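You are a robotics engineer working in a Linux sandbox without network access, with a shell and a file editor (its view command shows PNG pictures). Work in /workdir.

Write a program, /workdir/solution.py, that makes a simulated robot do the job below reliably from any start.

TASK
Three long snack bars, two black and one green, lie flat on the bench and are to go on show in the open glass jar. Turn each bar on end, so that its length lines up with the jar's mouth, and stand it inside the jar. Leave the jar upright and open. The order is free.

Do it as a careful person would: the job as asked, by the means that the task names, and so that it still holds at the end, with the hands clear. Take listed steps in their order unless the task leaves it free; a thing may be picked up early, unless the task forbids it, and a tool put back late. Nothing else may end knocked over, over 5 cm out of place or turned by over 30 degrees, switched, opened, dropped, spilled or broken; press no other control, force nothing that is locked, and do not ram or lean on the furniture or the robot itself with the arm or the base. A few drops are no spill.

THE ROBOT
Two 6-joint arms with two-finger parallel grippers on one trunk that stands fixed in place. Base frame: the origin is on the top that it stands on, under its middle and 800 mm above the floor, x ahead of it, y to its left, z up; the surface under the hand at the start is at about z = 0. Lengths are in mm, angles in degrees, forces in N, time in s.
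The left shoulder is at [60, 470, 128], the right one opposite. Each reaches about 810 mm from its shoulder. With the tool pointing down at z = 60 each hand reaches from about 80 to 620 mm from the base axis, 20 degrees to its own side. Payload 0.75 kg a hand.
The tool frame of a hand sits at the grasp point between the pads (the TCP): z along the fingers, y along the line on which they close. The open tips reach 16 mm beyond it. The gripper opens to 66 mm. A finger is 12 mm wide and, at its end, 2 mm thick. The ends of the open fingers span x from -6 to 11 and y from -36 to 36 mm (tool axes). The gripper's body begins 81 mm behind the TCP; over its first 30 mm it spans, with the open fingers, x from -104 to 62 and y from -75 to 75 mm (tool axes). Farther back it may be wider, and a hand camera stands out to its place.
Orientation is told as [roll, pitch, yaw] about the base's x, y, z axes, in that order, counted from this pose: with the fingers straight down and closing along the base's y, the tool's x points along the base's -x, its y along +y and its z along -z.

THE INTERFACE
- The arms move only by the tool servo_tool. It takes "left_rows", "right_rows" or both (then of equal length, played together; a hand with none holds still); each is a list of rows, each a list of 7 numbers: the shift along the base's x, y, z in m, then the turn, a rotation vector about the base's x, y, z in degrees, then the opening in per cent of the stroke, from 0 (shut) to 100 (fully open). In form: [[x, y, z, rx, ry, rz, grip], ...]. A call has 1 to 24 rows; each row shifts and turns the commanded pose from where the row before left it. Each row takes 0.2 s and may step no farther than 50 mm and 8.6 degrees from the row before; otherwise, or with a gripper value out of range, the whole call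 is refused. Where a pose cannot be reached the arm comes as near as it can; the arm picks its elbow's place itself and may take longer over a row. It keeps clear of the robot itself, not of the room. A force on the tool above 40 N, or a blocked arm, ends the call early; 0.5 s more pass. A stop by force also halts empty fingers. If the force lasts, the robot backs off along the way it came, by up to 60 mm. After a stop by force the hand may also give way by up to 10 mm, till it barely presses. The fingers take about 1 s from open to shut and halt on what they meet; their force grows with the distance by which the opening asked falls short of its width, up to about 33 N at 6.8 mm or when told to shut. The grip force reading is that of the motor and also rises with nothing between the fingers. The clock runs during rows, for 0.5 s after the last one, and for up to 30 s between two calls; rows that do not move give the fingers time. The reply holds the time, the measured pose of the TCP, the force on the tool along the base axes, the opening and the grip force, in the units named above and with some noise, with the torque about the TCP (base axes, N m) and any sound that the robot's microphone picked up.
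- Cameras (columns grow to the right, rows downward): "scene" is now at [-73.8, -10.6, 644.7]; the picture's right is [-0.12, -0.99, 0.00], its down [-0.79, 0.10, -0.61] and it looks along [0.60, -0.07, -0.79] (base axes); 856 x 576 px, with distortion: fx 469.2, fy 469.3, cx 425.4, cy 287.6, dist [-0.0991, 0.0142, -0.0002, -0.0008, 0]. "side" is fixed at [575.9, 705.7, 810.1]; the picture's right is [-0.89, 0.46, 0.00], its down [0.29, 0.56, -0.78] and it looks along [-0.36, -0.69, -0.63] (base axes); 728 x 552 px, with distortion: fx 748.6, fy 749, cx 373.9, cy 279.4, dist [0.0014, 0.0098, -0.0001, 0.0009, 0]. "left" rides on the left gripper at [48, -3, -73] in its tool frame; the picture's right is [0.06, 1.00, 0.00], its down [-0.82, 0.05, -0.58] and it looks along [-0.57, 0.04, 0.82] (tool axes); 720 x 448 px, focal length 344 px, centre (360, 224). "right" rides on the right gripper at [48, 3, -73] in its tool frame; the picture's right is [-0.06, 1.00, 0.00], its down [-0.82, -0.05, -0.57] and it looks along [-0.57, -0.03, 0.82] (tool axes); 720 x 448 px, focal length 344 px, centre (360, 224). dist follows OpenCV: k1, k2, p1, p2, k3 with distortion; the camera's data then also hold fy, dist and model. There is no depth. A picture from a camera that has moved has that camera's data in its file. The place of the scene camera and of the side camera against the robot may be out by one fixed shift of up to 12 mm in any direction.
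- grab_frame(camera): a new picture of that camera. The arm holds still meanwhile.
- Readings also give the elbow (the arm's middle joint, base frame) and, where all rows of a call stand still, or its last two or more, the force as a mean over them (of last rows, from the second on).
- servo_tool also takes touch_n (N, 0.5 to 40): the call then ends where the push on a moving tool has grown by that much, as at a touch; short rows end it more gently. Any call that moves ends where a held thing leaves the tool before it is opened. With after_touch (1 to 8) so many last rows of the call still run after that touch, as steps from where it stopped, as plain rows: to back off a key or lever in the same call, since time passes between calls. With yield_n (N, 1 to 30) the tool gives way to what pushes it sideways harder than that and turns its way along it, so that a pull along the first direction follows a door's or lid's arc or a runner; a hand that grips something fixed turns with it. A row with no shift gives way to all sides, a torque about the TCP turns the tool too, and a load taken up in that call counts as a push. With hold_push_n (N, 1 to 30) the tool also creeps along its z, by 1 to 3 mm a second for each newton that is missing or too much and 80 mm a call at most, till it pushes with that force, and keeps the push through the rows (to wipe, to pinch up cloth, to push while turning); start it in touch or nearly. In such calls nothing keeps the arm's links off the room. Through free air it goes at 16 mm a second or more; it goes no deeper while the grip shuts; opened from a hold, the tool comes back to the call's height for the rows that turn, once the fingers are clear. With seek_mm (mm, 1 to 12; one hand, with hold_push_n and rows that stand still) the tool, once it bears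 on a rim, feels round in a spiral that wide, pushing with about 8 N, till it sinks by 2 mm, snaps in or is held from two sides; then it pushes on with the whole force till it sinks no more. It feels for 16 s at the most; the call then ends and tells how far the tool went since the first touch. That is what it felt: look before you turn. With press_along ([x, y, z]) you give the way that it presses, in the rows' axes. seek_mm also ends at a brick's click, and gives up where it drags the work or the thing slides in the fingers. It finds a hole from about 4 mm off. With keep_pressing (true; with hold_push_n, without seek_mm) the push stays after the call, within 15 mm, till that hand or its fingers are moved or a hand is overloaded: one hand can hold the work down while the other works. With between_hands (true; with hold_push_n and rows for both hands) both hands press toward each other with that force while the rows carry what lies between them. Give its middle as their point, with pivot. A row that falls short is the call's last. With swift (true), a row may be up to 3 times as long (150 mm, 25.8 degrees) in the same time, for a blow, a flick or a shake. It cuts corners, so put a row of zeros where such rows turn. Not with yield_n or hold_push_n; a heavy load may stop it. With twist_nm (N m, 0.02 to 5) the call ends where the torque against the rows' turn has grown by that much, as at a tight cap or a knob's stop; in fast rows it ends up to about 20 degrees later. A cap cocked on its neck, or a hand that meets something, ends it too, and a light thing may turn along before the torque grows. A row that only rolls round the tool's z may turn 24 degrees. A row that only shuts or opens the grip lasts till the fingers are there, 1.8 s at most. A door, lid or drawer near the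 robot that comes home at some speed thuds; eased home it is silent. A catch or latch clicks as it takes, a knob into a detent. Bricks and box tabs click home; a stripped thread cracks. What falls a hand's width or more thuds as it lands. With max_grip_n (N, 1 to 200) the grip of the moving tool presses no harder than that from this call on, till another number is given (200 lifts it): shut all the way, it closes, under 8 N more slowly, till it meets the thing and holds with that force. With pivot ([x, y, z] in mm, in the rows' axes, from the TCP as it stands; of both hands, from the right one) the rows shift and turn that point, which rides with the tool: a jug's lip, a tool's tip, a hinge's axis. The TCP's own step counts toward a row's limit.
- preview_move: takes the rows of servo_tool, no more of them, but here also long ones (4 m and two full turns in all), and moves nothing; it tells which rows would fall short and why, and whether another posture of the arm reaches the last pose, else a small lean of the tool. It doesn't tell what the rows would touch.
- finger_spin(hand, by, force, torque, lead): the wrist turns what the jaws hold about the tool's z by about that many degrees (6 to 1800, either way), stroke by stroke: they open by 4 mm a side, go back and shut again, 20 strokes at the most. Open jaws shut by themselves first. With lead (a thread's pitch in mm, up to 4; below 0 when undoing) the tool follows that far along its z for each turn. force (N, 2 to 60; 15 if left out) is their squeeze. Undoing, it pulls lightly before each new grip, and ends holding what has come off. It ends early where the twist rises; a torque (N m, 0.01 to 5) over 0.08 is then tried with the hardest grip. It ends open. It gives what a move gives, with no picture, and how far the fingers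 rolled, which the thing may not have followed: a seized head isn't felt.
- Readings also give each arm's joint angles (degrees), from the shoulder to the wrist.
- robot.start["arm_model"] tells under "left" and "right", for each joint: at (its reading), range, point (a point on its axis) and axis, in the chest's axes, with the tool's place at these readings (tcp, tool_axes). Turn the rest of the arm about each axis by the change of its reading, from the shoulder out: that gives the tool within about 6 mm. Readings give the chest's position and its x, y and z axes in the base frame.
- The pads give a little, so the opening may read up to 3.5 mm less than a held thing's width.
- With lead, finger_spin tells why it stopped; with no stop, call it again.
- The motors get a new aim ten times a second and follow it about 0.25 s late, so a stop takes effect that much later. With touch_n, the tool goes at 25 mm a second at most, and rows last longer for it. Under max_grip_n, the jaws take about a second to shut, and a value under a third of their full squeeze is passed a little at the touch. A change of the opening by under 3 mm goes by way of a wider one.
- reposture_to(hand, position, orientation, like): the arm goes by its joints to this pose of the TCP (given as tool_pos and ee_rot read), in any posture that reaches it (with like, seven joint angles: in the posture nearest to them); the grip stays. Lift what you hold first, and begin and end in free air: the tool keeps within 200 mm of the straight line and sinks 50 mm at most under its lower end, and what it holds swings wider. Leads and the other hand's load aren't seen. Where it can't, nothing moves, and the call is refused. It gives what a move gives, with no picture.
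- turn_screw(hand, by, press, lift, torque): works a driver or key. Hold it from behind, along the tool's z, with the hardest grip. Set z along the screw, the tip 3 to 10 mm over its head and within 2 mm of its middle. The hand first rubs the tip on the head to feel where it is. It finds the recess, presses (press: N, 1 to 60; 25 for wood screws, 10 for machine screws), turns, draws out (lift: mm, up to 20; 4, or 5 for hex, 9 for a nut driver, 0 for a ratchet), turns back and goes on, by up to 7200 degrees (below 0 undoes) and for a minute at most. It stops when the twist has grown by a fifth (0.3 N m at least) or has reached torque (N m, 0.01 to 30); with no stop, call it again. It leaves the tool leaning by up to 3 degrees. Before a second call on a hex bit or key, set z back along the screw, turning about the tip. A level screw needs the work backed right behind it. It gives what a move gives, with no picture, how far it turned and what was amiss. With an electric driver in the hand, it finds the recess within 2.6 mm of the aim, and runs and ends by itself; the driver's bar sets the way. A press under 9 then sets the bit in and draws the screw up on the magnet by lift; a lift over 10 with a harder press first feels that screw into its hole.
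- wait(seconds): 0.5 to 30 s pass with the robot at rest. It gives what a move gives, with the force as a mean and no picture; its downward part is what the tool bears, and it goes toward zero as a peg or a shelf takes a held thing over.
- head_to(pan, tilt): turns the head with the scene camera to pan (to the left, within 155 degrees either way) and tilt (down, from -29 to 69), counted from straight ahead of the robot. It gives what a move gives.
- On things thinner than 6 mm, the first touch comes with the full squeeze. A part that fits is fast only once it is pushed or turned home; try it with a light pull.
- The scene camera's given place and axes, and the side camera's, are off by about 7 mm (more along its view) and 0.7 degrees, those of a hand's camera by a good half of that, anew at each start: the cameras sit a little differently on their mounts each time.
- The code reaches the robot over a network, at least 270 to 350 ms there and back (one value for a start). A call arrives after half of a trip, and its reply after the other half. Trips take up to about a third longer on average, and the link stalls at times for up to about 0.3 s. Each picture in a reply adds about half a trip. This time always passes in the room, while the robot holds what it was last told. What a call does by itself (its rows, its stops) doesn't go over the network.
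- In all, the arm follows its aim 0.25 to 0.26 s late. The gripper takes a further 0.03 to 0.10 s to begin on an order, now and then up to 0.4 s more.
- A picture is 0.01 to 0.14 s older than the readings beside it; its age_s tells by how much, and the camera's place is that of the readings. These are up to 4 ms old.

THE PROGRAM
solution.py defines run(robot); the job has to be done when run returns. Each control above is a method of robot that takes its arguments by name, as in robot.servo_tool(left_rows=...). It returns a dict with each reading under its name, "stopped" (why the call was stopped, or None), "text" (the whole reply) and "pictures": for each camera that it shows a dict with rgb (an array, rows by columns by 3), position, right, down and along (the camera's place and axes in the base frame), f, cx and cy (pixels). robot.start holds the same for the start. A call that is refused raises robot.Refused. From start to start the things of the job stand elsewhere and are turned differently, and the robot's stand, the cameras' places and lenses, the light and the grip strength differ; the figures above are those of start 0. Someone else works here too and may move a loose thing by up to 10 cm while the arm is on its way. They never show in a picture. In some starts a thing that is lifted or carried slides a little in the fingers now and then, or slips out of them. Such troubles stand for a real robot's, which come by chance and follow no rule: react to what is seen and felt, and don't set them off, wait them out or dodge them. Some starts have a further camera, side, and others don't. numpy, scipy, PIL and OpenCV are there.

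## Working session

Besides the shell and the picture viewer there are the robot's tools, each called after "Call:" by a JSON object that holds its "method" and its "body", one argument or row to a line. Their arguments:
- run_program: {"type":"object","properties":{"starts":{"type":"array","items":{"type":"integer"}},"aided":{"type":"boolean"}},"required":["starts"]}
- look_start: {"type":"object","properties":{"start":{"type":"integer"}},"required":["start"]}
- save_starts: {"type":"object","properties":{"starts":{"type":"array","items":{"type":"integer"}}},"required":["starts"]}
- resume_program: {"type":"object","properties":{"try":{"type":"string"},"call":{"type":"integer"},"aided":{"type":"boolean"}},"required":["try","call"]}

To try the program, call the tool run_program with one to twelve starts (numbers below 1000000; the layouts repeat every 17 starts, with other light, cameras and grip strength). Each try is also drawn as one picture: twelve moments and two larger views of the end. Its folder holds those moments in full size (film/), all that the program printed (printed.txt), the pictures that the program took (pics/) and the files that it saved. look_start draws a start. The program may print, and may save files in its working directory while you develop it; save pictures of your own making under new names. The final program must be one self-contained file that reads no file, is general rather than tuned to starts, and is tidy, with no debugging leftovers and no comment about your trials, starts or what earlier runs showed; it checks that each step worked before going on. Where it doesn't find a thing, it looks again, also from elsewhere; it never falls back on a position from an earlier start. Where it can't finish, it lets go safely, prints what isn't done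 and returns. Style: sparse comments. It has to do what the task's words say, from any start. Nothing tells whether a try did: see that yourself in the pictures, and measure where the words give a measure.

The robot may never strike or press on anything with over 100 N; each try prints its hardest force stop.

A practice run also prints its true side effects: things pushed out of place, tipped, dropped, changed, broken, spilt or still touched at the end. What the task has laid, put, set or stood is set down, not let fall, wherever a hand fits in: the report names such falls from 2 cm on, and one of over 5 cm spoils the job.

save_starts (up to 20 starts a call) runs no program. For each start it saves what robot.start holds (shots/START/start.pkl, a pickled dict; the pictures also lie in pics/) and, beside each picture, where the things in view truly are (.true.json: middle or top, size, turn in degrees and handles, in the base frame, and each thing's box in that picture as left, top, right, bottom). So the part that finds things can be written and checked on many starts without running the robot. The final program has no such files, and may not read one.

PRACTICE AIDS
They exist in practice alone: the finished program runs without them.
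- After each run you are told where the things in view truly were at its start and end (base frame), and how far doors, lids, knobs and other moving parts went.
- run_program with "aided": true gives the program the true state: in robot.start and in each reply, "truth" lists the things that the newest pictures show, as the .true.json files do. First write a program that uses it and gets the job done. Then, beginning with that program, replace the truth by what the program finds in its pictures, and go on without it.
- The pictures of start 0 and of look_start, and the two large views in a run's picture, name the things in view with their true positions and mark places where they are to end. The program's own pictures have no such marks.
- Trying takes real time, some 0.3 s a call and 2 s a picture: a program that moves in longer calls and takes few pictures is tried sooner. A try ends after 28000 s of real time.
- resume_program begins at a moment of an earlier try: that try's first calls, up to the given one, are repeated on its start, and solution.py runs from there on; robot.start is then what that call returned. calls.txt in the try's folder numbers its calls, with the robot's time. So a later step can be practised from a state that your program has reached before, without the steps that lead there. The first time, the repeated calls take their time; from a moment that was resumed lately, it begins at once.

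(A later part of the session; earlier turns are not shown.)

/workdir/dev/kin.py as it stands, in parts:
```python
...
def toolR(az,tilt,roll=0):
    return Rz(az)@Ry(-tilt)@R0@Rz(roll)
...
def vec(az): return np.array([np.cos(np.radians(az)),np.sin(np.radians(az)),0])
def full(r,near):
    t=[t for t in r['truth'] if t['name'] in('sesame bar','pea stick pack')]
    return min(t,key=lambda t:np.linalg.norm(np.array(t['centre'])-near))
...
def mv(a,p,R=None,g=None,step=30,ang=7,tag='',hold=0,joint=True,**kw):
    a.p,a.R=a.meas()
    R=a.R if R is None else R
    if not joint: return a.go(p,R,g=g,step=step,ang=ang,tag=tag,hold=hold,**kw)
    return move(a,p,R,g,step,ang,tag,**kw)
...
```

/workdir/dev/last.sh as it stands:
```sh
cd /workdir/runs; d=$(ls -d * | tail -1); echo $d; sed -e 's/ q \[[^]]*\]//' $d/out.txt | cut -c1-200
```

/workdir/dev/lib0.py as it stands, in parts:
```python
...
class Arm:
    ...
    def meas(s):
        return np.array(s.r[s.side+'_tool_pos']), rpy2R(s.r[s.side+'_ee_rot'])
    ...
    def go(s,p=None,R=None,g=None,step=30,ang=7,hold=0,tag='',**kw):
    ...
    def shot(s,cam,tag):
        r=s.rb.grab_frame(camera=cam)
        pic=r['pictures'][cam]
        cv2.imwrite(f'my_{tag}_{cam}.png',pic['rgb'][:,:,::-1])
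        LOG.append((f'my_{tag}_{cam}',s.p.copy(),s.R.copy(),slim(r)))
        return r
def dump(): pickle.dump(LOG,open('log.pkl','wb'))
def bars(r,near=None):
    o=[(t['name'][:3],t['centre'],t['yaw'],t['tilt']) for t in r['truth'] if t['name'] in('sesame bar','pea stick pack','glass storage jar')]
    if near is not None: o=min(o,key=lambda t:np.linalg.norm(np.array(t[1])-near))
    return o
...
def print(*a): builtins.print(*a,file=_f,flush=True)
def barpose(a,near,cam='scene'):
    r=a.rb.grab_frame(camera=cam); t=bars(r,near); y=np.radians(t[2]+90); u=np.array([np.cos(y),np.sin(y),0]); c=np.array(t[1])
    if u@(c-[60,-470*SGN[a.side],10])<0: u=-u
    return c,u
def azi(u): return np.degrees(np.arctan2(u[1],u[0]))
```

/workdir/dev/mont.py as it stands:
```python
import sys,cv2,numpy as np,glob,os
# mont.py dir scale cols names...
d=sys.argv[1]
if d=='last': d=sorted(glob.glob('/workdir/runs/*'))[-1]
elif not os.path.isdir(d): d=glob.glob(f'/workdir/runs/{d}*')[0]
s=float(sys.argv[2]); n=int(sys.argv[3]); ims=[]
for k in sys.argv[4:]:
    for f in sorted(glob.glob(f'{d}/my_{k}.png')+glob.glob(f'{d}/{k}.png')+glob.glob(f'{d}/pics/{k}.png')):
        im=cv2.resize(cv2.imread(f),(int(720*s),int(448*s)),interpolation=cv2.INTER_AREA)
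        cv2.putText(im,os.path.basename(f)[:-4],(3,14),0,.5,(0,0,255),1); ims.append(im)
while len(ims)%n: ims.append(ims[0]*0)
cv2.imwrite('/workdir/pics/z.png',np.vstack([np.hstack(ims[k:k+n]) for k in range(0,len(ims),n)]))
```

Call:
{"method": "run_program", "body": {
  "starts": [4],
  "aided": true
}}

```text
start 4: the program ran to its end; ended at 107 s after 66 calls; force stops 0; side effects: none; picture: runs/008_start4/film.png
truly, at the start (base frame, mm): sesame bar middle [176.0, -141.0, 10.0], turned 120.0 degrees; glass storage jar middle [320.0, -23.0, 82.0], turned -117.0 degrees; pea stick pack middle [278.0, 184.0, 10.0], turned -151.0 degrees; sesame bar middle [415.0, -388.0, 10.0], turned 76.0 degrees; purple tub lid middle [370.0, 367.0, 64.0], turned -90.0 degrees; green tub lid middle [230.0, 367.0, 64.0], turned -90.0 degrees; sweet scoop middle [300.0, 502.0, 21.0], turned 2.0 degrees; ink pad middle [606.0, 375.0, 438.0], turned -90.0 degrees; tub with the purple lid middle [370.0, 367.0, 33.0], turned -90.0 degrees; tub with the green lid middle [230.0, 367.0, 33.0], turned -90.0 degrees; tongs middle [326.0, 590.0, 15.0], turned 0.0 degrees; spray bottle middle [440.0, 750.0, 135.0], turned 0.0 degrees; steel mixing bowl middle [580.0, 397.0, 40.0], turned -90.0 degrees; tub with the white lid middle [606.0, 220.0, 463.0], turned -90.0 degrees; white tub lid middle [606.0, 220.0, 494.0], turned -90.0 degrees; top drawer middle [241.0, 548.0, -112.0], slid to 0.0 (shut 0.0, open 695.0)
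truly, at the end (base frame, mm): sesame bar middle [240.0, -74.0, 10.0], turned 133.0 degrees; glass storage jar middle [333.0, -11.0, 82.0], turned -122.0 degrees; pea stick pack middle [278.0, 184.0, 10.0], turned -151.0 degrees; sesame bar middle [415.0, -388.0, 10.0], turned 76.0 degrees; purple tub lid middle [370.0, 367.0, 64.0], turned -90.0 degrees; green tub lid middle [230.0, 367.0, 64.0], turned -90.0 degrees; sweet scoop middle [300.0, 502.0, 21.0], turned 2.0 degrees; ink pad middle [606.0, 375.0, 438.0], turned -90.0 degrees; tub with the purple lid middle [370.0, 367.0, 33.0], turned -90.0 degrees; tub with the green lid middle [230.0, 367.0, 33.0], turned -90.0 degrees; tongs middle [326.0, 590.0, 15.0], turned 0.0 degrees; spray bottle middle [440.0, 750.0, 135.0], turned 0.0 degrees; steel mixing bowl middle [580.0, 397.0, 40.0], turned -90.0 degrees; tub with the white lid middle [606.0, 220.0, 463.0], turned -90.0 degrees; lid middle [550.0, -80.0, 13.0], turned -90.0 degrees; white tub lid middle [606.0, 220.0, 494.0], turned -90.0 degrees
truly, parts that move: top drawer slides from 0 (shut) to 695 (open) mm: 0 at the start, 0 to 0 on the way, 0 at the end; spray bottle trigger turns from 0 (shut) to 20 (open) degrees: -0 at the start, -0 to -0 on the way, -0 at the end
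```

```bash
sh /workdir/dev/last.sh | grep -v -e ^above -e ^up -e ^back -e ^open -e ^lower -e ^pre | sed -e "s/'size': [^]]*\], //" -e "s/'name': //"; python3 /workdir/dev/mont.py last .6 3 '0[a-f]_right' '1[cdf]_right'
```

```text
008_start4
touch t 17.7 cmd [ 106.4 -181.2    7.6] err [-0.1 -1.1 14.4] rot [-0.2 -0.   0.1] F [-2.5, 6.0, -5.3] w 24.1 0.1 stopped in row 6 (right hand): the force on the tool changed by as much as was asked; t
slide t 20.5 cmd [ 130.5 -168.3   22. ] err [ 1.2 -5.   1.1] rot [-0.6 -0.1 -0.3] F [-0.2, -6.2, 0.2] w 24.1 0.0 None
{'sesame bar', 'centre': [182.0, -136.0, 10.0], 'yaw': 121.0, 'tilt': 1, 'foot_top_z': [0.0, 21.0]}
shut t 23.5 cmd [ 130.5 -168.3   22. ] err [ 0.5 -3.2  1.7] rot [-0.3  0.1 -0. ] F [2.4, -3.3, 1.8] w 0.3 25.2 None
{'sesame bar', 'centre': [195.0, -124.0, 10.0], 'yaw': 123.0, 'tilt': 0, 'foot_top_z': [0.0, 20.0]}
lift t 26.7 cmd [ 130.5 -168.3  112. ] err [ 0.2 -3.4 -6.1] rot [-1.3 -0.3  0.2] F [0.6, 0.4, -9.2] w 0.3 25.9 None
{'sesame bar', 'centre': [195.0, -124.0, 10.0], 'yaw': 123.0, 'tilt': 0, 'foot_top_z': [0.0, 20.0]}
firm t 31.4 cmd [ 130.5 -168.3  112. ] err [-0.1 -2.8 -4.4] rot [-1.2 -0.2  0.3] F [-1.2, 4.0, -7.4] w 0.3 26.0 None
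{'sesame bar', 'centre': [195.0, -124.0, 10.0], 'yaw': 123.0, 'tilt': 0, 'foot_top_z': [0.0, 20.0]}
touch t 50.4 cmd [ 126.5 -168.5    7.3] err [ 0.1  0.3 12.9] rot [-0.2  0.1  0.3] F [0.8, 3.3, -1.2] w 23.8 0.0 stopped in row 8 (right hand): the force on the tool changed by as much as was asked; th
slide t 53.1 cmd [ 150.1 -153.    20.2] err [ 0.5 -5.4  1.3] rot [-0.5 -0.1 -0.2] F [-0.5, -11.0, 5.2] w 24.0 0.1 None
{'sesame bar', 'centre': [200.0, -120.0, 10.0], 'yaw': 124.0, 'tilt': 0, 'foot_top_z': [0.0, 20.0]}
shut t 55.3 cmd [ 150.1 -153.    20.2] err [ 0.4 -4.1  1. ] rot [-0.6 -0.2 -0.2] F [2.1, -9.3, 5.3] w 0.0 25.7 None
{'sesame bar', 'centre': [226.0, -91.0, 10.0], 'yaw': 130.0, 'tilt': 0, 'foot_top_z': [0.0, 20.0]}
lift t 58.5 cmd [ 150.1 -153.   110.2] err [-0.5 -4.9 -8.6] rot [-1.9 -0.2  0.1] F [2.1, 0.1, -10.2] w 0.0 25.8 None
{'sesame bar', 'centre': [226.0, -91.0, 10.0], 'yaw': 130.0, 'tilt': 0, 'foot_top_z': [0.0, 20.0]}
firm t 63.1 cmd [ 150.1 -153.   110.2] err [-0.4 -4.2 -6.9] rot [-1.7 -0.2  0.1] F [-0.2, 3.0, -8.7] w 0.0 25.1 None
{'sesame bar', 'centre': [226.0, -91.0, 10.0], 'yaw': 130.0, 'tilt': 0, 'foot_top_z': [0.0, 20.0]}
touch t 83.5 cmd [ 166.6 -140.9    8. ] err [ 0.6  0.5 12.6] rot [-0.1  0.   0.2] F [2.1, 2.6, -2.0] w 23.3 0.1 stopped in row 8 (right hand): the force on the tool changed by as much as was asked; th
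slide t 86.2 cmd [ 188.6 -122.4   20.6] err [-0.8 -5.9  1.6] rot [-0.8  0.1 -0.2] F [-4.0, -11.7, 3.3] w 24.2 0.6 None
{'sesame bar', 'centre': [231.0, -86.0, 10.0], 'yaw': 131.0, 'tilt': 0, 'foot_top_z': [0.0, 20.0]}
shut t 89.0 cmd [ 188.6 -122.4   20.6] err [-0.9 -5.1  1.2] rot [-0.9  0.4 -0.3] F [-0.6, -9.1, 3.1] w 0.0 14.9 None
{'sesame bar', 'centre': [240.0, -74.0, 11.0], 'yaw': 133.0, 'tilt': 1, 'foot_top_z': [-1.0, 22.0]}
lift t 92.2 cmd [ 188.6 -122.4  110.6] err [ -1.2  -4.6 -10. ] rot [-2.   0.8 -0. ] F [0.3, 0.1, -9.5] w 0.0 15.4 None
{'sesame bar', 'centre': [240.0, -74.0, 10.0], 'yaw': 133.0, 'tilt': 0, 'foot_top_z': [0.0, 20.0]}
firm t 96.8 cmd [ 188.6 -122.4  110.6] err [-0.7 -3.6 -8.4] rot [-1.7  0.8 -0.1] F [0.5, 2.2, -7.6] w 0.0 15.5 None
{'sesame bar', 'centre': [240.0, -74.0, 10.0], 'yaw': 133.0, 'tilt': 0, 'foot_top_z': [0.0, 20.0]}
```

View /workdir/pics/z.png

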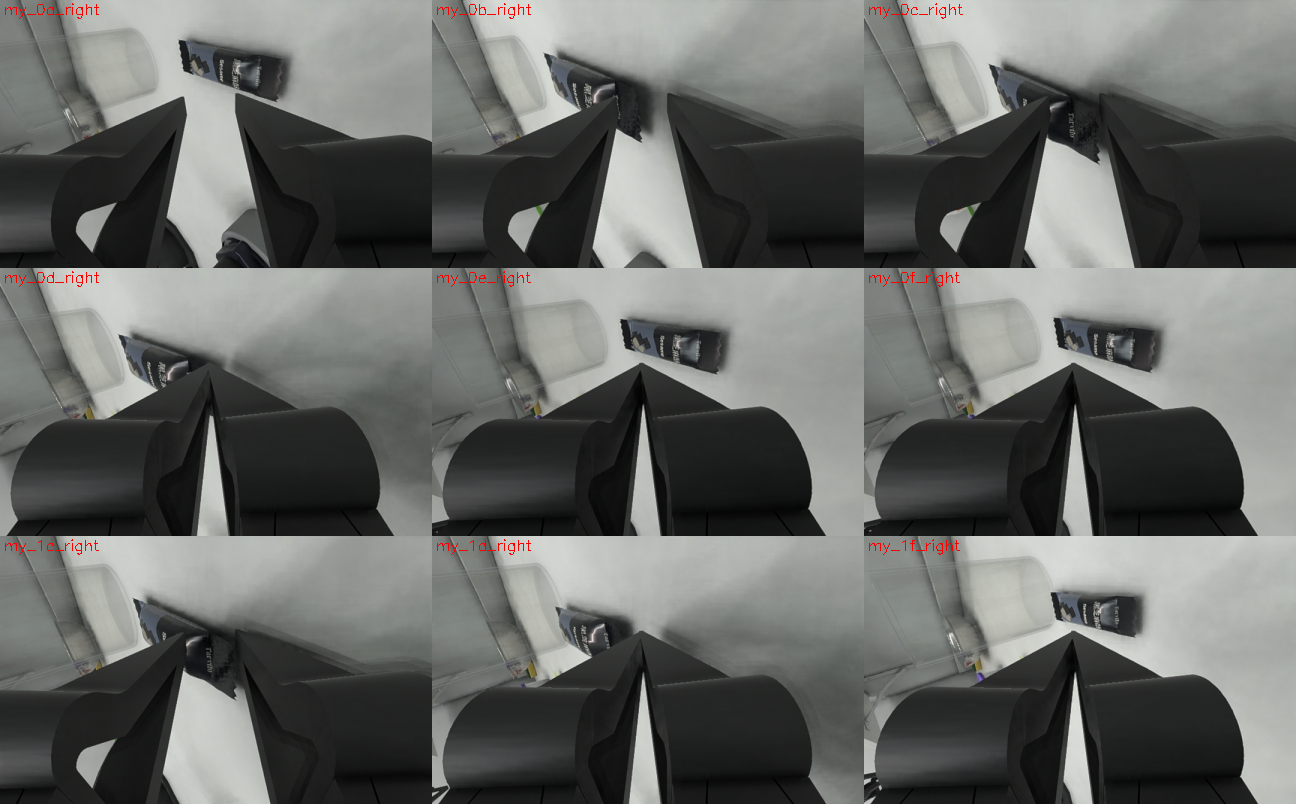

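```bash
cd /workdir/dev
python3 -c "
import pickle,json
L=pickle.load(open('../runs/008_start4/log.pkl','rb'))
for tag,p,R,r in L:
    if tag=='my_0a_right':
        for t in r['truth']: print(t)
for t in json.load(open('../shots/0/pics/000_right.true.json'))['things']: print(t)
"; ls ../runs/008_start4/pics | head -20 | tr '\n' ' '
```

```text
{'name': 'sesame bar', 'centre': [176.0, -141.0, 10.0], 'size': [34.0, 125.0, 20.0], 'yaw': 120.0, 'tilt': 0, 'foot_top_z': [0.0, 20.0]}
{'name': 'glass storage jar', 'centre': [320.0, -23.0, 82.0], 'size': [100.0, 100.0, 164.0], 'yaw': -117.0, 'tilt': 0, 'foot_top_z': [0.0, 164.0]}
{'name': 'pea stick pack', 'centre': [278.0, 184.0, 10.0], 'size': [34.0, 125.0, 20.0], 'yaw': -151.0, 'tilt': 0, 'foot_top_z': [0.0, 20.0]}
{'name': 'sesame bar', 'centre': [415.0, -388.0, 10.0], 'size': [34.0, 125.0, 20.0], 'yaw': 76.0, 'tilt': 0, 'foot_top_z': [0.0, 20.0]}
{'name': 'purple tub lid', 'centre': [370.0, 367.0, 64.0], 'size': [116.0, 116.0, 10.0], 'yaw': -90.0, 'tilt': 0, 'foot_top_z': [60.0, 69.0]}
{'name': 'green tub lid', 'centre': [230.0, 367.0, 64.0], 'size': [116.0, 116.0, 10.0], 'yaw': -90.0, 'tilt': 0, 'foot_top_z': [60.0, 69.0]}
{'name': 'sweet scoop', 'centre': [300.0, 502.0, 21.0], 'size': [219.0, 75.0, 41.0], 'yaw': 2.0, 'tilt': 0, 'foot_top_z': [0.0, 41.0], 'handles': [[365.0, 506.0, 25.0]]}
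{'name': 'ink pad', 'centre': [606.0, 375.0, 438.0], 'size': [110.0, 144.0, 16.0], 'yaw': -90.0, 'tilt': 0, 'foot_top_z': [430.0, 446.0]}
{'name': 'tub with the purple lid', 'centre': [370.0, 367.0, 33.0], 'size': [108.0, 108.0, 65.0], 'yaw': -90.0, 'tilt': 0, 'foot_top_z': [0.0, 65.0]}
{'name': 'tub with the green lid', 'centre': [230.0, 367.0, 33.0], 'size': [108.0, 108.0, 65.0], 'yaw': -90.0, 'tilt': 0, 'foot_top_z': [0.0, 65.0]}
{'name': 'tongs', 'centre': [326.0, 590.0, 15.0], 'size': [269.0, 45.0, 30.0], 'yaw': 0.0, 'tilt': 0, 'foot_top_z': [0.0, 30.0], 'handles': [[294.0, 575.0, 15.0]]}
{'name': 'spray bottle', 'centre': [440.0, 750.0, 135.0], 'size': [111.0, 58.0, 270.0], 'yaw': 0.0, 'tilt': 0, 'foot_top_z': [0.0, 270.0]}
{'name': 'steel mixing bowl', 'centre': [580.0, 397.0, 40.0], 'size': [190.0, 187.0, 80.0], 'yaw': -90.0, 'tilt': 0, 'foot_top_z': [0.0, 80.0]}
{'name': 'tub with the white lid', 'centre': [606.0, 220.0, 463.0], 'size': [108.0, 108.0, 65.0], 'yaw': -90.0, 'tilt': 0, 'foot_top_z': [430.0, 495.0]}
{'name': 'white tub lid', 'centre': [606.0, 220.0, 494.0], 'size': [116.0, 116.0, 10.0], 'yaw': -90.0, 'tilt': 0, 'foot_top_z': [490.0, 499.0]}
{'name': 'sesame bar', 'centre': [213.0, -105.0, 10.0], 'size': [34.0, 125.0, 20.0], 'yaw': -85.0, 'tilt': 0, 'foot_top_z': [0.0, 20.0], 'box': [467, 0, 504, 16]}
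{'name': 'glass storage jar', 'centre': [394.0, -43.0, 82.0], 'size': [100.0, 100.0, 164.0], 'yaw': 170.0, 'tilt': 0, 'foot_top_z': [0.0, 164.0], 'box': [465, 85, 623, 185]}
{'name': 'pea stick pack', 'centre': [247.0, 219.0, 10.0], 'size': [34.0, 125.0, 20.0], 'yaw': -143.0, 'tilt': 0, 'foot_top_z': [0.0, 20.0]}
{'name': 'sesame bar', 'centre': [293.0, -361.0, 10.0], 'size': [34.0, 125.0, 20.0], 'yaw': 106.0, 'tilt': 0, 'foot_top_z': [0.0, 20.0], 'box': [206, 0, 273, 90]}
{'name': 'stock card', 'centre': [586.0, 530.0, 430.0], 'size': [127.0, 76.0, 0.0], 'yaw': -90.0, 'tilt': 0, 'foot_top_z': [430.0, 430.0]}
{'name': 'purple tub lid', 'centre': [370.0, 364.0, 64.0], 'size': [116.0, 116.0, 10.0], 'yaw': -90.0, 'tilt': 0, 'foot_top_z': [60.0, 69.0]}
{'name': 'green tub lid', 'centre': [230.0, 364.0, 64.0], 'size': [116.0, 116.0, 10.0], 'yaw': -90.0, 'tilt': 0, 'foot_top_z': [60.0, 69.0]}
{'name': 'ink pad', 'centre': [606.0, 375.0, 438.0], 'size': [110.0, 144.0, 16.0], 'yaw': -90.0, 'tilt': 0, 'foot_top_z': [430.0, 446.0]}
{'name': 'sweet scoop', 'centre': [300.0, 499.0, 21.0], 'size': [219.0, 75.0, 41.0], 'yaw': 2.0, 'tilt': 0, 'foot_top_z': [0.0, 41.0], 'handles': [[365.0, 503.0, 25.0]]}
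{'name': 'tub with the purple lid', 'centre': [370.0, 364.0, 33.0], 'size': [108.0, 108.0, 65.0], 'yaw': -90.0, 'tilt': 0, 'foot_top_z': [0.0, 65.0]}
{'name': 'tub with the green lid', 'centre': [230.0, 364.0, 33.0], 'size': [108.0, 108.0, 65.0], 'yaw': -90.0, 'tilt': 0, 'foot_top_z': [0.0, 65.0]}
{'name': 'tongs', 'centre': [326.0, 590.0, 15.0], 'size': [269.0, 45.0, 30.0], 'yaw': 0.0, 'tilt': 0, 'foot_top_z': [0.0, 30.0], 'handles': [[294.0, 575.0, 15.0]]}
{'name': 'spray bottle', 'centre': [440.0, 750.0, 135.0], 'size': [111.0, 58.0, 270.0], 'yaw': 0.0, 'tilt': 0, 'foot_top_z': [0.0, 270.0]}
{'name': 'tub with the white lid', 'centre': [606.0, 220.0, 463.0], 'size': [108.0, 108.0, 65.0], 'yaw': -90.0, 'tilt': 0, 'foot_top_z': [430.0, 495.0]}
{'name': 'white tub lid', 'centre': [606.0, 220.0, 494.0], 'size': [116.0, 116.0, 10.0], 'yaw': -90.0, 'tilt': 0, 'foot_top_z': [490.0, 499.0]}
{'name': 'steel mixing bowl', 'centre': [580.0, 394.0, 40.0], 'size': [190.0, 187.0, 80.0], 'yaw': -90.0, 'tilt': 0, 'foot_top_z': [0.0, 80.0]}
000_left.json 000_left.png 000_right.json 000_right.png 000_scene.json 000_scene.png 000_side.json 000_side.png 002_scene.json 002_scene.png 004_scene.json 004_scene.png 007_right.json 007_right.png 012_right.json 012_right.png 014_right.json 014_right.png 017_right.json 017_right.png 
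```

```bash
cd /workdir/dev; cat > e6.py <<'E'
def run(robot):
    a=Arm(robot,'right')
    robot.head_to(pan=-20,tilt=55)
    r=robot.grab_frame(camera='scene'); B=bars(r)
    todo=[np.array(b[1]) for b in B if b[0]=='ses']
    for k,c in enumerate(todo):
        c,u=barpose(a,c)
        mv(a,c-u*60+[0,0,250],toolR(azi(u),20),g=100,tag='above'); a.shot('right',f'{k}_0')
        c,u=barpose(a,c); R=toolR(azi(u),54); z=R[:,2]; E=(c-u*62.5)*[1,1,0]
        tcp=lambda tip: tip-16*z
        mv(a,tcp(E-u*40+Z*100),R,tag='pre'); a.shot('right',f'{k}a')
        mv(a,tcp(E-u*20+Z*45),R,tag='pre'); a.shot('right',f'{k}b')
        mv(a,tcp(E+u*13+Z*28),R,tag='pre'); a.shot('right',f'{k}c')
        mv(a,tcp(E+u*13+Z*20),R,tag='pre')
        r=a.go(a.p-Z*28,step=2,tag='touch',touch_n=4); a.shot('right',f'{k}d')
        a.p,a.R=a.meas()
        a.go(a.p+Z*5,g=0,hold=1,tag='shut',max_grip_n=15); r=a.shot('right',f'{k}e'); print(full(r,c))
        mv(a,a.p+Z*150,tag='lift'); r=a.shot('right',f'{k}f'); print(full(r,c+Z*150))
        r=robot.grab_frame(camera='scene'); J=np.array([b[1] for b in bars(r) if b[0]=='gla'][0])*[1,1,0]
        az=azi(J-[60,-470,0])-30; h=vec(az); R=toolR(az,33,180); z=R[:,2]
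        mv(a,[a.p[0],a.p[1],300],tag='up')
        mv(a,tcp(J-h*70+Z*300),R,tag='tojar'); r=a.shot('right',f'{k}g'); print(full(r,a.p))
        mv(a,tcp(J+h*(12-20*k)+Z*300),R,tag='over'); r=a.shot('right',f'{k}h'); print(full(r,a.p)); a.shot('scene',f'{k}h')
        for zz,t in ((240,33),(195,28),(165,25),(148,25)):
            R=toolR(az,t,180); z=R[:,2]
            mv(a,tcp(J+h*(22-10*k)+Z*zz),R,step=10,tag=f'in{zz}'); r=a.shot('right',f'{k}i{zz}'); print(full(r,a.p),bars(r,J+82*Z)[1:3])
        a.shot('scene',f'{k}j'); a.shot('side',f'{k}j')
        a.go(g=60,hold=3,tag='rel'); r=a.shot('right',f'{k}k'); print(bars(r))
        mv(a,a.p+Z*60-z*30,tag='out'); r=a.shot('right',f'{k}l'); print(bars(r))
        mv(a,tcp(J-h*70+Z*300),tag='out');a.shot('right',f'{k}m'); a.shot('scene',f'{k}m')
    dump()
E
cat lib0.py kin.py e6.py > ../solution.py
```

```text
(no output)
```

Call:
{"method": "run_program", "body": {
  "starts": [4],
  "aided": true
}}

```text
start 4: the program ran to its end; ended at 141 s after 89 calls; force stops 0; side effects: none; picture: runs/009_start4/film.png
truly, at the start (base frame, mm): sesame bar middle [176.0, -141.0, 10.0], turned 120.0 degrees; glass storage jar middle [320.0, -23.0, 82.0], turned -117.0 degrees; pea stick pack middle [278.0, 184.0, 10.0], turned -151.0 degrees; sesame bar middle [415.0, -388.0, 10.0], turned 76.0 degrees; purple tub lid middle [370.0, 367.0, 64.0], turned -90.0 degrees; green tub lid middle [230.0, 367.0, 64.0], turned -90.0 degrees; sweet scoop middle [300.0, 502.0, 21.0], turned 2.0 degrees; ink pad middle [606.0, 375.0, 438.0], turned -90.0 degrees; tub with the purple lid middle [370.0, 367.0, 33.0], turned -90.0 degrees; tub with the green lid middle [230.0, 367.0, 33.0], turned -90.0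 degrees; tongs middle [326.0, 590.0, 15.0], turned 0.0 degrees; spray bottle middle [440.0, 750.0, 135.0], turned 0.0 degrees; steel mixing bowl middle [580.0, 397.0, 40.0], turned -90.0 degrees; tub with the white lid middle [606.0, 220.0, 463.0], turned -90.0 degrees; white tub lid middle [606.0, 220.0, 494.0], turned -90.0 degrees; top drawer middle [241.0, 548.0, -112.0], slid to 0.0 (shut 0.0, open 695.0)
truly, at the end (base frame, mm): sesame bar middle [349.0, -17.0, 67.0], turned -74.0 degrees; glass storage jar middle [320.0, -23.0, 82.0], turned -117.0 degrees; pea stick pack middle [278.0, 184.0, 10.0], turned -151.0 degrees; sesame bar middle [332.0, -34.0, 67.0], turned -73.0 degrees; purple tub lid middle [370.0, 367.0, 64.0], turned -90.0 degrees; green tub lid middle [230.0, 367.0, 64.0], turned -90.0 degrees; sweet scoop middle [300.0, 502.0, 21.0], turned 2.0 degrees; ink pad middle [606.0, 375.0, 438.0], turned -90.0 degrees; tub with the purple lid middle [370.0, 367.0, 33.0], turned -90.0 degrees; tub with the green lid middle [230.0, 367.0, 33.0], turned -90.0 degrees; tongs middle [326.0, 590.0, 15.0], turned 0.0 degrees; spray bottle middle [440.0, 750.0, 135.0], turned 0.0 degrees; steel mixing bowl middle [580.0, 397.0, 40.0], turned -90.0 degrees; tub with the white lid middle [606.0, 220.0, 463.0], turned -90.0 degrees; lid middle [550.0, -80.0, 13.0], turned -90.0 degrees; white tub lid middle [606.0, 220.0, 494.0], turned -90.0 degrees
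truly, parts that move: top drawer slides from 0 (shut) to 695 (open) mm: 0 at the start, 0 to 0 on the way, 0 at the end; spray bottle trigger turns from 0 (shut) to 20 (open) degrees: -0 at the start, -0 to -0 on the way, -0 at the end; shop scale tare button slides from 0 (shut) to 2 (open) mm: -0 at the start, -0 to -0 on the way, -0 at the end
```

```bash
sh /workdir/dev/last.sh | grep -v -e ^above -e ^up -e ^back -e ^open -e ^lower -e ^pre | sed -e "s/'size': [^]]*\], //" -e "s/'name': //"; python3 /workdir/dev/mont.py last .55 4 '0[abdf]_right' '0[gh]_right' '0i1[94]?_right' '0[lm]_right' '1i148_right' '1m_right'
```

```text
009_start4
touch t 25.1 cmd [ 121.9 -172.2    1.4] err [ 0.8  0.3 15.2] rot [ 0.5  0.1 -0.4] F [1.1, -1.9, 0.8] w 65.6 0.2 stopped in row 9 (right hand): the force on the tool changed by as much as was asked; th
shut t 26.9 cmd [ 122.7 -171.9   21.6] err [-0.2 -1.7 -4.1] rot [-1.6 -0.4  0.3] F [0.1, 1.7, -8.1] w 50.4 0.1 None
{'sesame bar', 'centre': [177.0, -142.0, 10.0], 'yaw': 122.0, 'tilt': 0, 'foot_top_z': [0.0, 20.0]}
lift t 31.3 cmd [ 122.7 -171.9  171.6] err [-2.9  2.2 -3.7] rot [-0.4 -0.1  0.4] F [0.3, 0.9, -9.8] w 33.3 12.9 None
{'sesame bar', 'centre': [178.0, -143.0, 157.0], 'yaw': 120.0, 'tilt': 1, 'foot_top_z': [146.0, 168.0]}
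tojar t 40.8 cmd [251.7 -62.1 313.4] err [-56.8 -51.9  -0.3] rot [ 41.8  15.6 -66.3] F [-2.0, -11.7, -8.7] w 33.3 12.8 None
tojar t 45.5 cmd [251.7 -62.1 313.4] err [ 0.2 -4.   5.7] rot [-0.9  0.7 -1.8] F [-4.3, -14.0, -11.9] w 33.3 12.8 None
{'sesame bar', 'centre': [255.0, -69.0, 255.0], 'yaw': -63.0, 'tilt': 84, 'foot_top_z': [191.0, 318.0]}
over t 48.2 cmd [322.9 -21.4 313.4] err [-1.2 -0.7 -3.1] rot [-0.5  0.3 -0.1] F [-7.4, -16.2, -10.9] w 33.3 13.3 None
{'sesame bar', 'centre': [326.0, -24.0, 246.0], 'yaw': -61.0, 'tilt': 85, 'foot_top_z': [183.0, 309.0]}
in240 t 51.3 cmd [331.5 -16.4 253.4] err [0.7 3.4 1. ] rot [0.1 0.2 0.6] F [2.2, 7.0, 7.2] w 33.3 12.9 None
{'sesame bar', 'centre': [337.0, -15.0, 188.0], 'yaw': -61.0, 'tilt': 85, 'foot_top_z': [125.0, 251.0]} ([320.0, -23.0, 82.0], -117.0)
in195 t 53.6 cmd [332.6 -15.8 209.1] err [ 0.1 -2.2  6. ] rot [ 0.9 -0.5 -0.2] F [-0.4, 3.7, 6.5] w 33.3 12.7 None
{'sesame bar', 'centre': [333.0, -21.0, 151.0], 'yaw': -62.0, 'tilt': 81, 'foot_top_z': [87.0, 214.0]} ([320.0, -23.0, 82.0], -117.0)
in165 t 55.9 cmd [333.2 -15.4 179.5] err [-0.5 -0.5 -1.8] rot [-0.4 -0.   0. ] F [0.0, 1.6, 4.8] w 33.3 12.5 None
{'sesame bar', 'centre': [329.0, -22.0, 113.0], 'yaw': -61.0, 'tilt': 77, 'foot_top_z': [50.0, 176.0]} ([320.0, -23.0, 82.0], -117.0)
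in148 t 57.7 cmd [333.2 -15.4 162.5] err [-0.7  0.   0.2] rot [ 0.  -0.   0.3] F [1.9, 3.4, 5.6] w 33.3 13.0 None
{'sesame bar', 'centre': [329.0, -21.0, 99.0], 'yaw': -61.0, 'tilt': 77, 'foot_top_z': [35.0, 162.0]} ([320.0, -23.0, 82.0], -117.0)
rel t 62.0 cmd [333.2 -15.4 162.5] err [-1.3  0.1 -1.4] rot [0.1 0.3 0.3] F [0.1, 2.2, 0.9] w 39.2 0.0 None
[('ses', [350.0, -18.0, 67.0], -91.0, 84), ('gla', [320.0, -23.0, 82.0], -117.0, 0), ('pea', [278.0, 184.0, 10.0], -151.0, 0), ('ses', [415.0, -388.0, 10.0], 76.0, 0)]
out t 64.3 cmd [322.2 -21.7 249.7] err [  5.5   1.9 -21.4] rot [-2.1  0.9 -0.4] F [-0.2, -0.9, -7.9] w 39.2 0.1 None
[('ses', [350.0, -18.0, 67.0], -91.0, 84), ('gla', [320.0, -23.0, 82.0], -117.0, 0), ('pea', [278.0, 184.0, 10.0], -151.0, 0), ('ses', [415.0, -388.0, 10.0], 76.0, 0)]
out t 66.7 cmd [253.4 -61.2 314.5] err [-0.3  3.7  4.1] rot [ 0.  -0.2  0.5] F [0.5, 0.1, -8.5] w 39.2 0.1 None
touch t 97.1 cmd [ 354.4 -372.9    1.4] err [ 1.3  2.1 15.8] rot [0.5 0.1 0. ] F [0.1, -2.7, -0.5] w 66.0 0.1 stopped in row 8 (right hand): the force on the tool changed by as much as was asked; the 
shut t 99.2 cmd [ 355.7 -370.8   22.2] err [-0.9 -1.6 -4.2] rot [-1.1  1.1  0.2] F [3.0, 3.6, -8.7] w 43.1 0.1 None
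{'sesame bar', 'centre': [415.0, -390.0, 10.0], 'yaw': 79.0, 'tilt': 0, 'foot_top_z': [0.0, 20.0]}
lift t 104.4 cmd [ 355.7 -370.8  172.2] err [ 0.7  1.1 -4.9] rot [-0.4  0.1 -0.3] F [-1.1, 3.5, -9.0] w 33.4 12.9 None
{'sesame bar', 'centre': [414.0, -388.0, 155.0], 'yaw': 78.0, 'tilt': 1, 'foot_top_z': [143.0, 166.0]}
tojar t 114.2 cmd [251.7 -62.1 313.4] err [  44.7 -136.2    0.6] rot [ 46.7   9.7 -81.4] F [-3.1, -9.9, -10.1] w 33.2 12.4 None
tojar t 118.8 cmd [251.7 -62.1 313.4] err [ 1.1 -5.4  6.1] rot [-1.   1.3 -1.8] F [-3.4, -14.2, -12.3] w 33.2 12.4 None
{'sesame bar', 'centre': [258.0, -69.0, 258.0], 'yaw': -62.0, 'tilt': 87, 'foot_top_z': [195.0, 322.0]}
over t 121.1 cmd [305.5 -31.3 313.4] err [-2.7 -0.7 -1.8] rot [-0.8  0.5  0.2] F [-6.9, -15.6, -9.6] w 33.2 12.5 None
{'sesame bar', 'centre': [310.0, -33.0, 250.0], 'yaw': -60.0, 'tilt': 88, 'foot_top_z': [187.0, 314.0]}
in240 t 124.5 cmd [322.9 -21.4 253.4] err [0.4 1.5 6. ] rot [ 0.8 -0.1  0.2] F [0.6, 3.3, 6.4] w 33.2 12.2 None
{'sesame bar', 'centre': [331.0, -19.0, 197.0], 'yaw': -61.0, 'tilt': 89, 'foot_top_z': [134.0, 260.0]} ([320.0, -23.0, 82.0], -117.0)
in195 t 127.0 cmd [323.9 -20.8 209.1] err [ 0.2  0.7 -1.4] rot [ 0.2 -0.5 -0.1] F [-2.2, -2.5, 1.8] w 33.2 12.8 None
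{'sesame bar', 'centre': [328.0, -23.0, 146.0], 'yaw': -61.0, 'tilt': 84, 'foot_top_z': [83.0, 210.0]} ([320.0, -23.0, 82.0], -117.0)
in165 t 129.0 cmd [324.5 -20.4 179.5] err [-0.5 -0.4  1.2] rot [ 0.2 -0.1 -0.3] F [0.6, 3.0, 6.0] w 33.2 12.3 None
{'sesame bar', 'centre': [324.0, -25.0, 119.0], 'yaw': -61.0, 'tilt': 81, 'foot_top_z': [55.0, 183.0]} ([320.0, -23.0, 82.0], -117.0)
in148 t 130.8 cmd [324.5 -20.4 162.5] err [ 0.5 -0.   0.9] rot [-0.3  0.2  0.2] F [0.7, 3.0, 6.0] w 33.2 12.3 None
{'sesame bar', 'centre': [325.0, -25.0, 101.0], 'yaw': -60.0, 'tilt': 80, 'foot_top_z': [38.0, 165.0]} ([320.0, -23.0, 82.0], -117.0)
rel t 135.1 cmd [324.5 -20.4 162.5] err [ 0.1 -0.1 -1.2] rot [-0.3  0.4  0.2] F [0.6, 3.1, 0.4] w 39.5 0.0 None
[('ses', [349.0, -17.0, 67.0], -74.0, 81), ('gla', [320.0, -23.0, 82.0], -117.0, 0), ('pea', [278.0, 184.0, 10.0], -151.0, 0), ('ses', [332.0, -34.0, 67.0], -73.0, 81)]
out t 137.5 cmd [313.5 -26.7 249.7] err [  3.2   2.4 -24.1] rot [-1.9  0.6 -0.3] F [0.1, -0.6, -8.5] w 39.5 0.0 None
[('ses', [349.0, -17.0, 67.0], -74.0, 81), ('gla', [320.0, -23.0, 82.0], -117.0, 0), ('pea', [278.0, 184.0, 10.0], -151.0, 0), ('ses', [332.0, -34.0, 67.0], -73.0, 81)]
out t 139.8 cmd [253.4 -61.2 314.5] err [1.4 4.6 4.3] rot [ 0.1 -0.3  0.5] F [1.7, -0.1, -8.7] w 39.5 0.0 None
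```

View /workdir/pics/z.png

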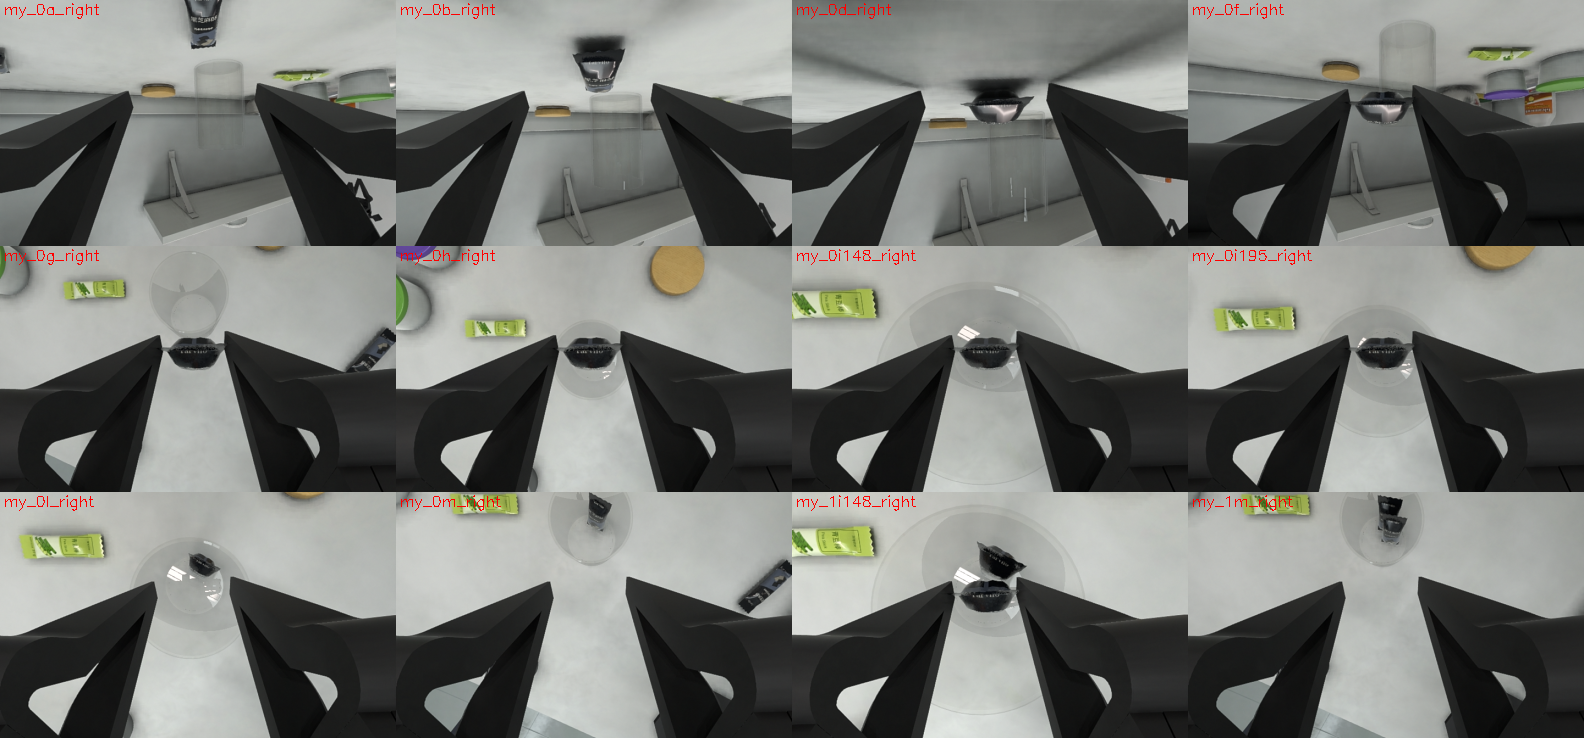

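Call:
{"method": "save_starts", "body": {
  "starts": [5000,5001,5002,5003,5004,5005,5006,5007,5008,5009,5010,5011,5012,5013,5014,5015,5016,5017,5018,5019]
}}

```text
shots/5000: start.pkl, pics/000_scene.true.json, pics/000_right.true.json, pics/000_left.true.json, pics/000_side.true.json
shots/5001: start.pkl, pics/000_scene.true.json, pics/000_right.true.json, pics/000_left.true.json, pics/000_side.true.json
shots/5002: start.pkl, pics/000_scene.true.json, pics/000_right.true.json, pics/000_left.true.json, pics/000_side.true.json
shots/5003: start.pkl, pics/000_scene.true.json, pics/000_right.true.json, pics/000_left.true.json, pics/000_side.true.json
shots/5004: start.pkl, pics/000_scene.true.json, pics/000_right.true.json, pics/000_left.true.json, pics/000_side.true.json
shots/5005: start.pkl, pics/000_scene.true.json, pics/000_right.true.json, pics/000_left.true.json, pics/000_side.true.json
shots/5006: start.pkl, pics/000_scene.true.json, pics/000_right.true.json, pics/000_left.true.json, pics/000_side.true.json
shots/5007: start.pkl, pics/000_scene.true.json, pics/000_right.true.json, pics/000_left.true.json, pics/000_side.true.json
shots/5008: start.pkl, pics/000_scene.true.json, pics/000_right.true.json, pics/000_left.true.json, pics/000_side.true.json
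shots/5009: start.pkl, pics/000_scene.true.json, pics/000_right.true.json, pics/000_left.true.json, pics/000_side.true.json
shots/5010: start.pkl, pics/000_scene.true.json, pics/000_right.true.json, pics/000_left.true.json, pics/000_side.true.json
shots/5011: start.pkl, pics/000_scene.true.json, pics/000_right.true.json, pics/000_left.true.json, pics/000_side.true.json
shots/5012: start.pkl, pics/000_scene.true.json, pics/000_right.true.json, pics/000_left.true.json, pics/000_side.true.json
shots/5013: start.pkl, pics/000_scene.true.json, pics/000_right.true.json, pics/000_left.true.json, pics/000_side.true.json
shots/5014: start.pkl, pics/000_scene.true.json, pics/000_right.true.json, pics/000_left.true.json, pics/000_side.true.json
shots/5015: start.pkl, pics/000_scene.true.json, pics/000_right.true.json, pics/000_left.true.json, pics/000_side.true.json
shots/5016: start.pkl, pics/000_scene.true.json, pics/000_right.true.json, pics/000_left.true.json, pics/000_side.true.json
shots/5017: start.pkl, pics/000_scene.true.json, pics/000_right.true.json, pics/000_left.true.json, pics/000_side.true.json
shots/5018: start.pkl, pics/000_scene.true.json, pics/000_right.true.json, pics/000_left.true.json, pics/000_side.true.json
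shots/5019: start.pkl, pics/000_scene.true.json, pics/000_right.true.json, pics/000_left.true.json, pics/000_side.true.json
```

Call:
{"method": "save_starts", "body": {
  "starts": [5020,5021,5022,5023,5024,5025,5026,5027,5028,5029,5030,5031,5032,5033,5034,5035,5036,5037,5038,5039]
}}

```text
shots/5020: start.pkl, pics/000_scene.true.json, pics/000_right.true.json, pics/000_left.true.json, pics/000_side.true.json
shots/5021: start.pkl, pics/000_scene.true.json, pics/000_right.true.json, pics/000_left.true.json, pics/000_side.true.json
shots/5022: start.pkl, pics/000_scene.true.json, pics/000_right.true.json, pics/000_left.true.json, pics/000_side.true.json
shots/5023: start.pkl, pics/000_scene.true.json, pics/000_right.true.json, pics/000_left.true.json, pics/000_side.true.json
shots/5024: start.pkl, pics/000_scene.true.json, pics/000_right.true.json, pics/000_left.true.json, pics/000_side.true.json
shots/5025: start.pkl, pics/000_scene.true.json, pics/000_right.true.json, pics/000_left.true.json, pics/000_side.true.json
shots/5026: start.pkl, pics/000_scene.true.json, pics/000_right.true.json, pics/000_left.true.json, pics/000_side.true.json
shots/5027: start.pkl, pics/000_scene.true.json, pics/000_right.true.json, pics/000_left.true.json, pics/000_side.true.json
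shots/5028: start.pkl, pics/000_scene.true.json, pics/000_right.true.json, pics/000_left.true.json, pics/000_side.true.json
shots/5029: start.pkl, pics/000_scene.true.json, pics/000_right.true.json, pics/000_left.true.json, pics/000_side.true.json
shots/5030: start.pkl, pics/000_scene.true.json, pics/000_right.true.json, pics/000_left.true.json, pics/000_side.true.json
shots/5031: start.pkl, pics/000_scene.true.json, pics/000_right.true.json, pics/000_left.true.json, pics/000_side.true.json
shots/5032: start.pkl, pics/000_scene.true.json, pics/000_right.true.json, pics/000_left.true.json, pics/000_side.true.json
shots/5033: start.pkl, pics/000_scene.true.json, pics/000_right.true.json, pics/000_left.true.json, pics/000_side.true.json
shots/5034: start.pkl, pics/000_scene.true.json, pics/000_right.true.json, pics/000_left.true.json, pics/000_side.true.json
shots/5035: start.pkl, pics/000_scene.true.json, pics/000_right.true.json, pics/000_left.true.json, pics/000_side.true.json
shots/5036: start.pkl, pics/000_scene.true.json, pics/000_right.true.json, pics/000_left.true.json, pics/000_side.true.json
shots/5037: start.pkl, pics/000_scene.true.json, pics/000_right.true.json, pics/000_left.true.json, pics/000_side.true.json
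shots/5038: start.pkl, pics/000_scene.true.json, pics/000_right.true.json, pics/000_left.true.json, pics/000_side.true.json
shots/5039: start.pkl, pics/000_scene.true.json, pics/000_right.true.json, pics/000_left.true.json, pics/000_side.true.json
```

Call:
{"method": "save_starts", "body": {
  "starts": [5040,5041,5042,5043,5044,5045,5046,5047,5048,5049,5050,5051,5052,5053,5054,5055,5056,5057,5058,5059]
}}

```text
shots/5040: start.pkl, pics/000_scene.true.json, pics/000_right.true.json, pics/000_left.true.json, pics/000_side.true.json
shots/5041: start.pkl, pics/000_scene.true.json, pics/000_right.true.json, pics/000_left.true.json, pics/000_side.true.json
shots/5042: start.pkl, pics/000_scene.true.json, pics/000_right.true.json, pics/000_left.true.json, pics/000_side.true.json
shots/5043: start.pkl, pics/000_scene.true.json, pics/000_right.true.json, pics/000_left.true.json, pics/000_side.true.json
shots/5044: start.pkl, pics/000_scene.true.json, pics/000_right.true.json, pics/000_left.true.json, pics/000_side.true.json
shots/5045: start.pkl, pics/000_scene.true.json, pics/000_right.true.json, pics/000_left.true.json, pics/000_side.true.json
shots/5046: start.pkl, pics/000_scene.true.json, pics/000_right.true.json, pics/000_left.true.json, pics/000_side.true.json
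shots/5047: start.pkl, pics/000_scene.true.json, pics/000_right.true.json, pics/000_left.true.json, pics/000_side.true.json
shots/5048: start.pkl, pics/000_scene.true.json, pics/000_right.true.json, pics/000_left.true.json, pics/000_side.true.json
shots/5049: start.pkl, pics/000_scene.true.json, pics/000_right.true.json, pics/000_left.true.json, pics/000_side.true.json
shots/5050: start.pkl, pics/000_scene.true.json, pics/000_right.true.json, pics/000_left.true.json, pics/000_side.true.json
shots/5051: start.pkl, pics/000_scene.true.json, pics/000_right.true.json, pics/000_left.true.json, pics/000_side.true.json
shots/5052: start.pkl, pics/000_scene.true.json, pics/000_right.true.json, pics/000_left.true.json, pics/000_side.true.json
shots/5053: start.pkl, pics/000_scene.true.json, pics/000_right.true.json, pics/000_left.true.json, pics/000_side.true.json
shots/5054: start.pkl, pics/000_scene.true.json, pics/000_right.true.json, pics/000_left.true.json, pics/000_side.true.json
shots/5055: start.pkl, pics/000_scene.true.json, pics/000_right.true.json, pics/000_left.true.json, pics/000_side.true.json
shots/5056: start.pkl, pics/000_scene.true.json, pics/000_right.true.json, pics/000_left.true.json, pics/000_side.true.json
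shots/5057: start.pkl, pics/000_scene.true.json, pics/000_right.true.json, pics/000_left.true.json, pics/000_side.true.json
shots/5058: start.pkl, pics/000_scene.true.json, pics/000_right.true.json, pics/000_left.true.json, pics/000_side.true.json
shots/5059: start.pkl, pics/000_scene.true.json, pics/000_right.true.json, pics/000_left.true.json, pics/000_side.true.json
```

```bash
cd /workdir/dev; cat > ds.py <<'E'
import pickle,json,glob,os,numpy as np
def starts(): return sorted(int(os.path.basename(d)) for d in glob.glob('/workdir/shots/*'))
def load(i):
    s=pickle.load(open(f'/workdir/shots/{i}/start.pkl','rb')); th={}
    for f in sorted(glob.glob(f'/workdir/shots/{i}/pics/*.true.json')):
        for t in json.load(open(f))['things']: th[(t['name'],tuple(t['centre']))]=t
    return s,list(th.values())
def named(th,*n): return [t for t in th if t['name'] in n]
E
python3 -c "
from ds import *
import cv2
seen={}
for i in starts():
    s,th=load(i); im=s['pictures']['scene']['rgb']
    j=named(th,'glass storage jar')[0]
    if i>=5000 and i<5020: print(i,i%17,j['centre'],j['size'],np.percentile(im.reshape(-1,3),70,axis=0),round(float(cv2.Laplacian(im[:,:,1],cv2.CV_32F).__abs__().mean()),1),s['pictures']['scene']['f'],s['pictures']['right']['f'],s['pictures']['right'].get('dist'))
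    for t in th: seen.setdefault(t['name'],set()).add((tuple(t['size']),t['centre'][0],tuple(t['foot_top_z'])) if 'bar' not in t['name'] and 'pea' not in t['name'] and 'jar' not in t['name'] else tuple(t['size']))
for k,v in seen.items(): print(k,list(v)[:2])
ims=[]
for i in starts()[17:]:
    s,th=load(i); b=json.load(open(f'/workdir/shots/{i}/pics/000_scene.true.json'))['things']; b=named(b,'glass storage jar')[0]['box']
    cx,cy=(b[0]+b[2])//2,(b[1]+b[3])//2
    ims.append(cv2.getRectSubPix(s['pictures']['scene']['rgb'],(130,150),(cx,cy))[:,:,::-1])
cv2.imwrite('/workdir/pics/z.png',np.vstack([np.hstack(ims[k:k+12]) for k in range(0,60,12)]))
"
```

```text
Traceback (most recent call last):
  File "<string>", line 9, in <module>
    for t in th: seen.setdefault(t['name'],set()).add((tuple(t['size']),t['centre'][0],tuple(t['foot_top_z'])) if 'bar' not in t['name'] and 'pea' not in t['name'] and 'jar' not in t['name'] else tuple(t['size']))
                                                             ~^^^^^^^^
KeyError: 'size'
```

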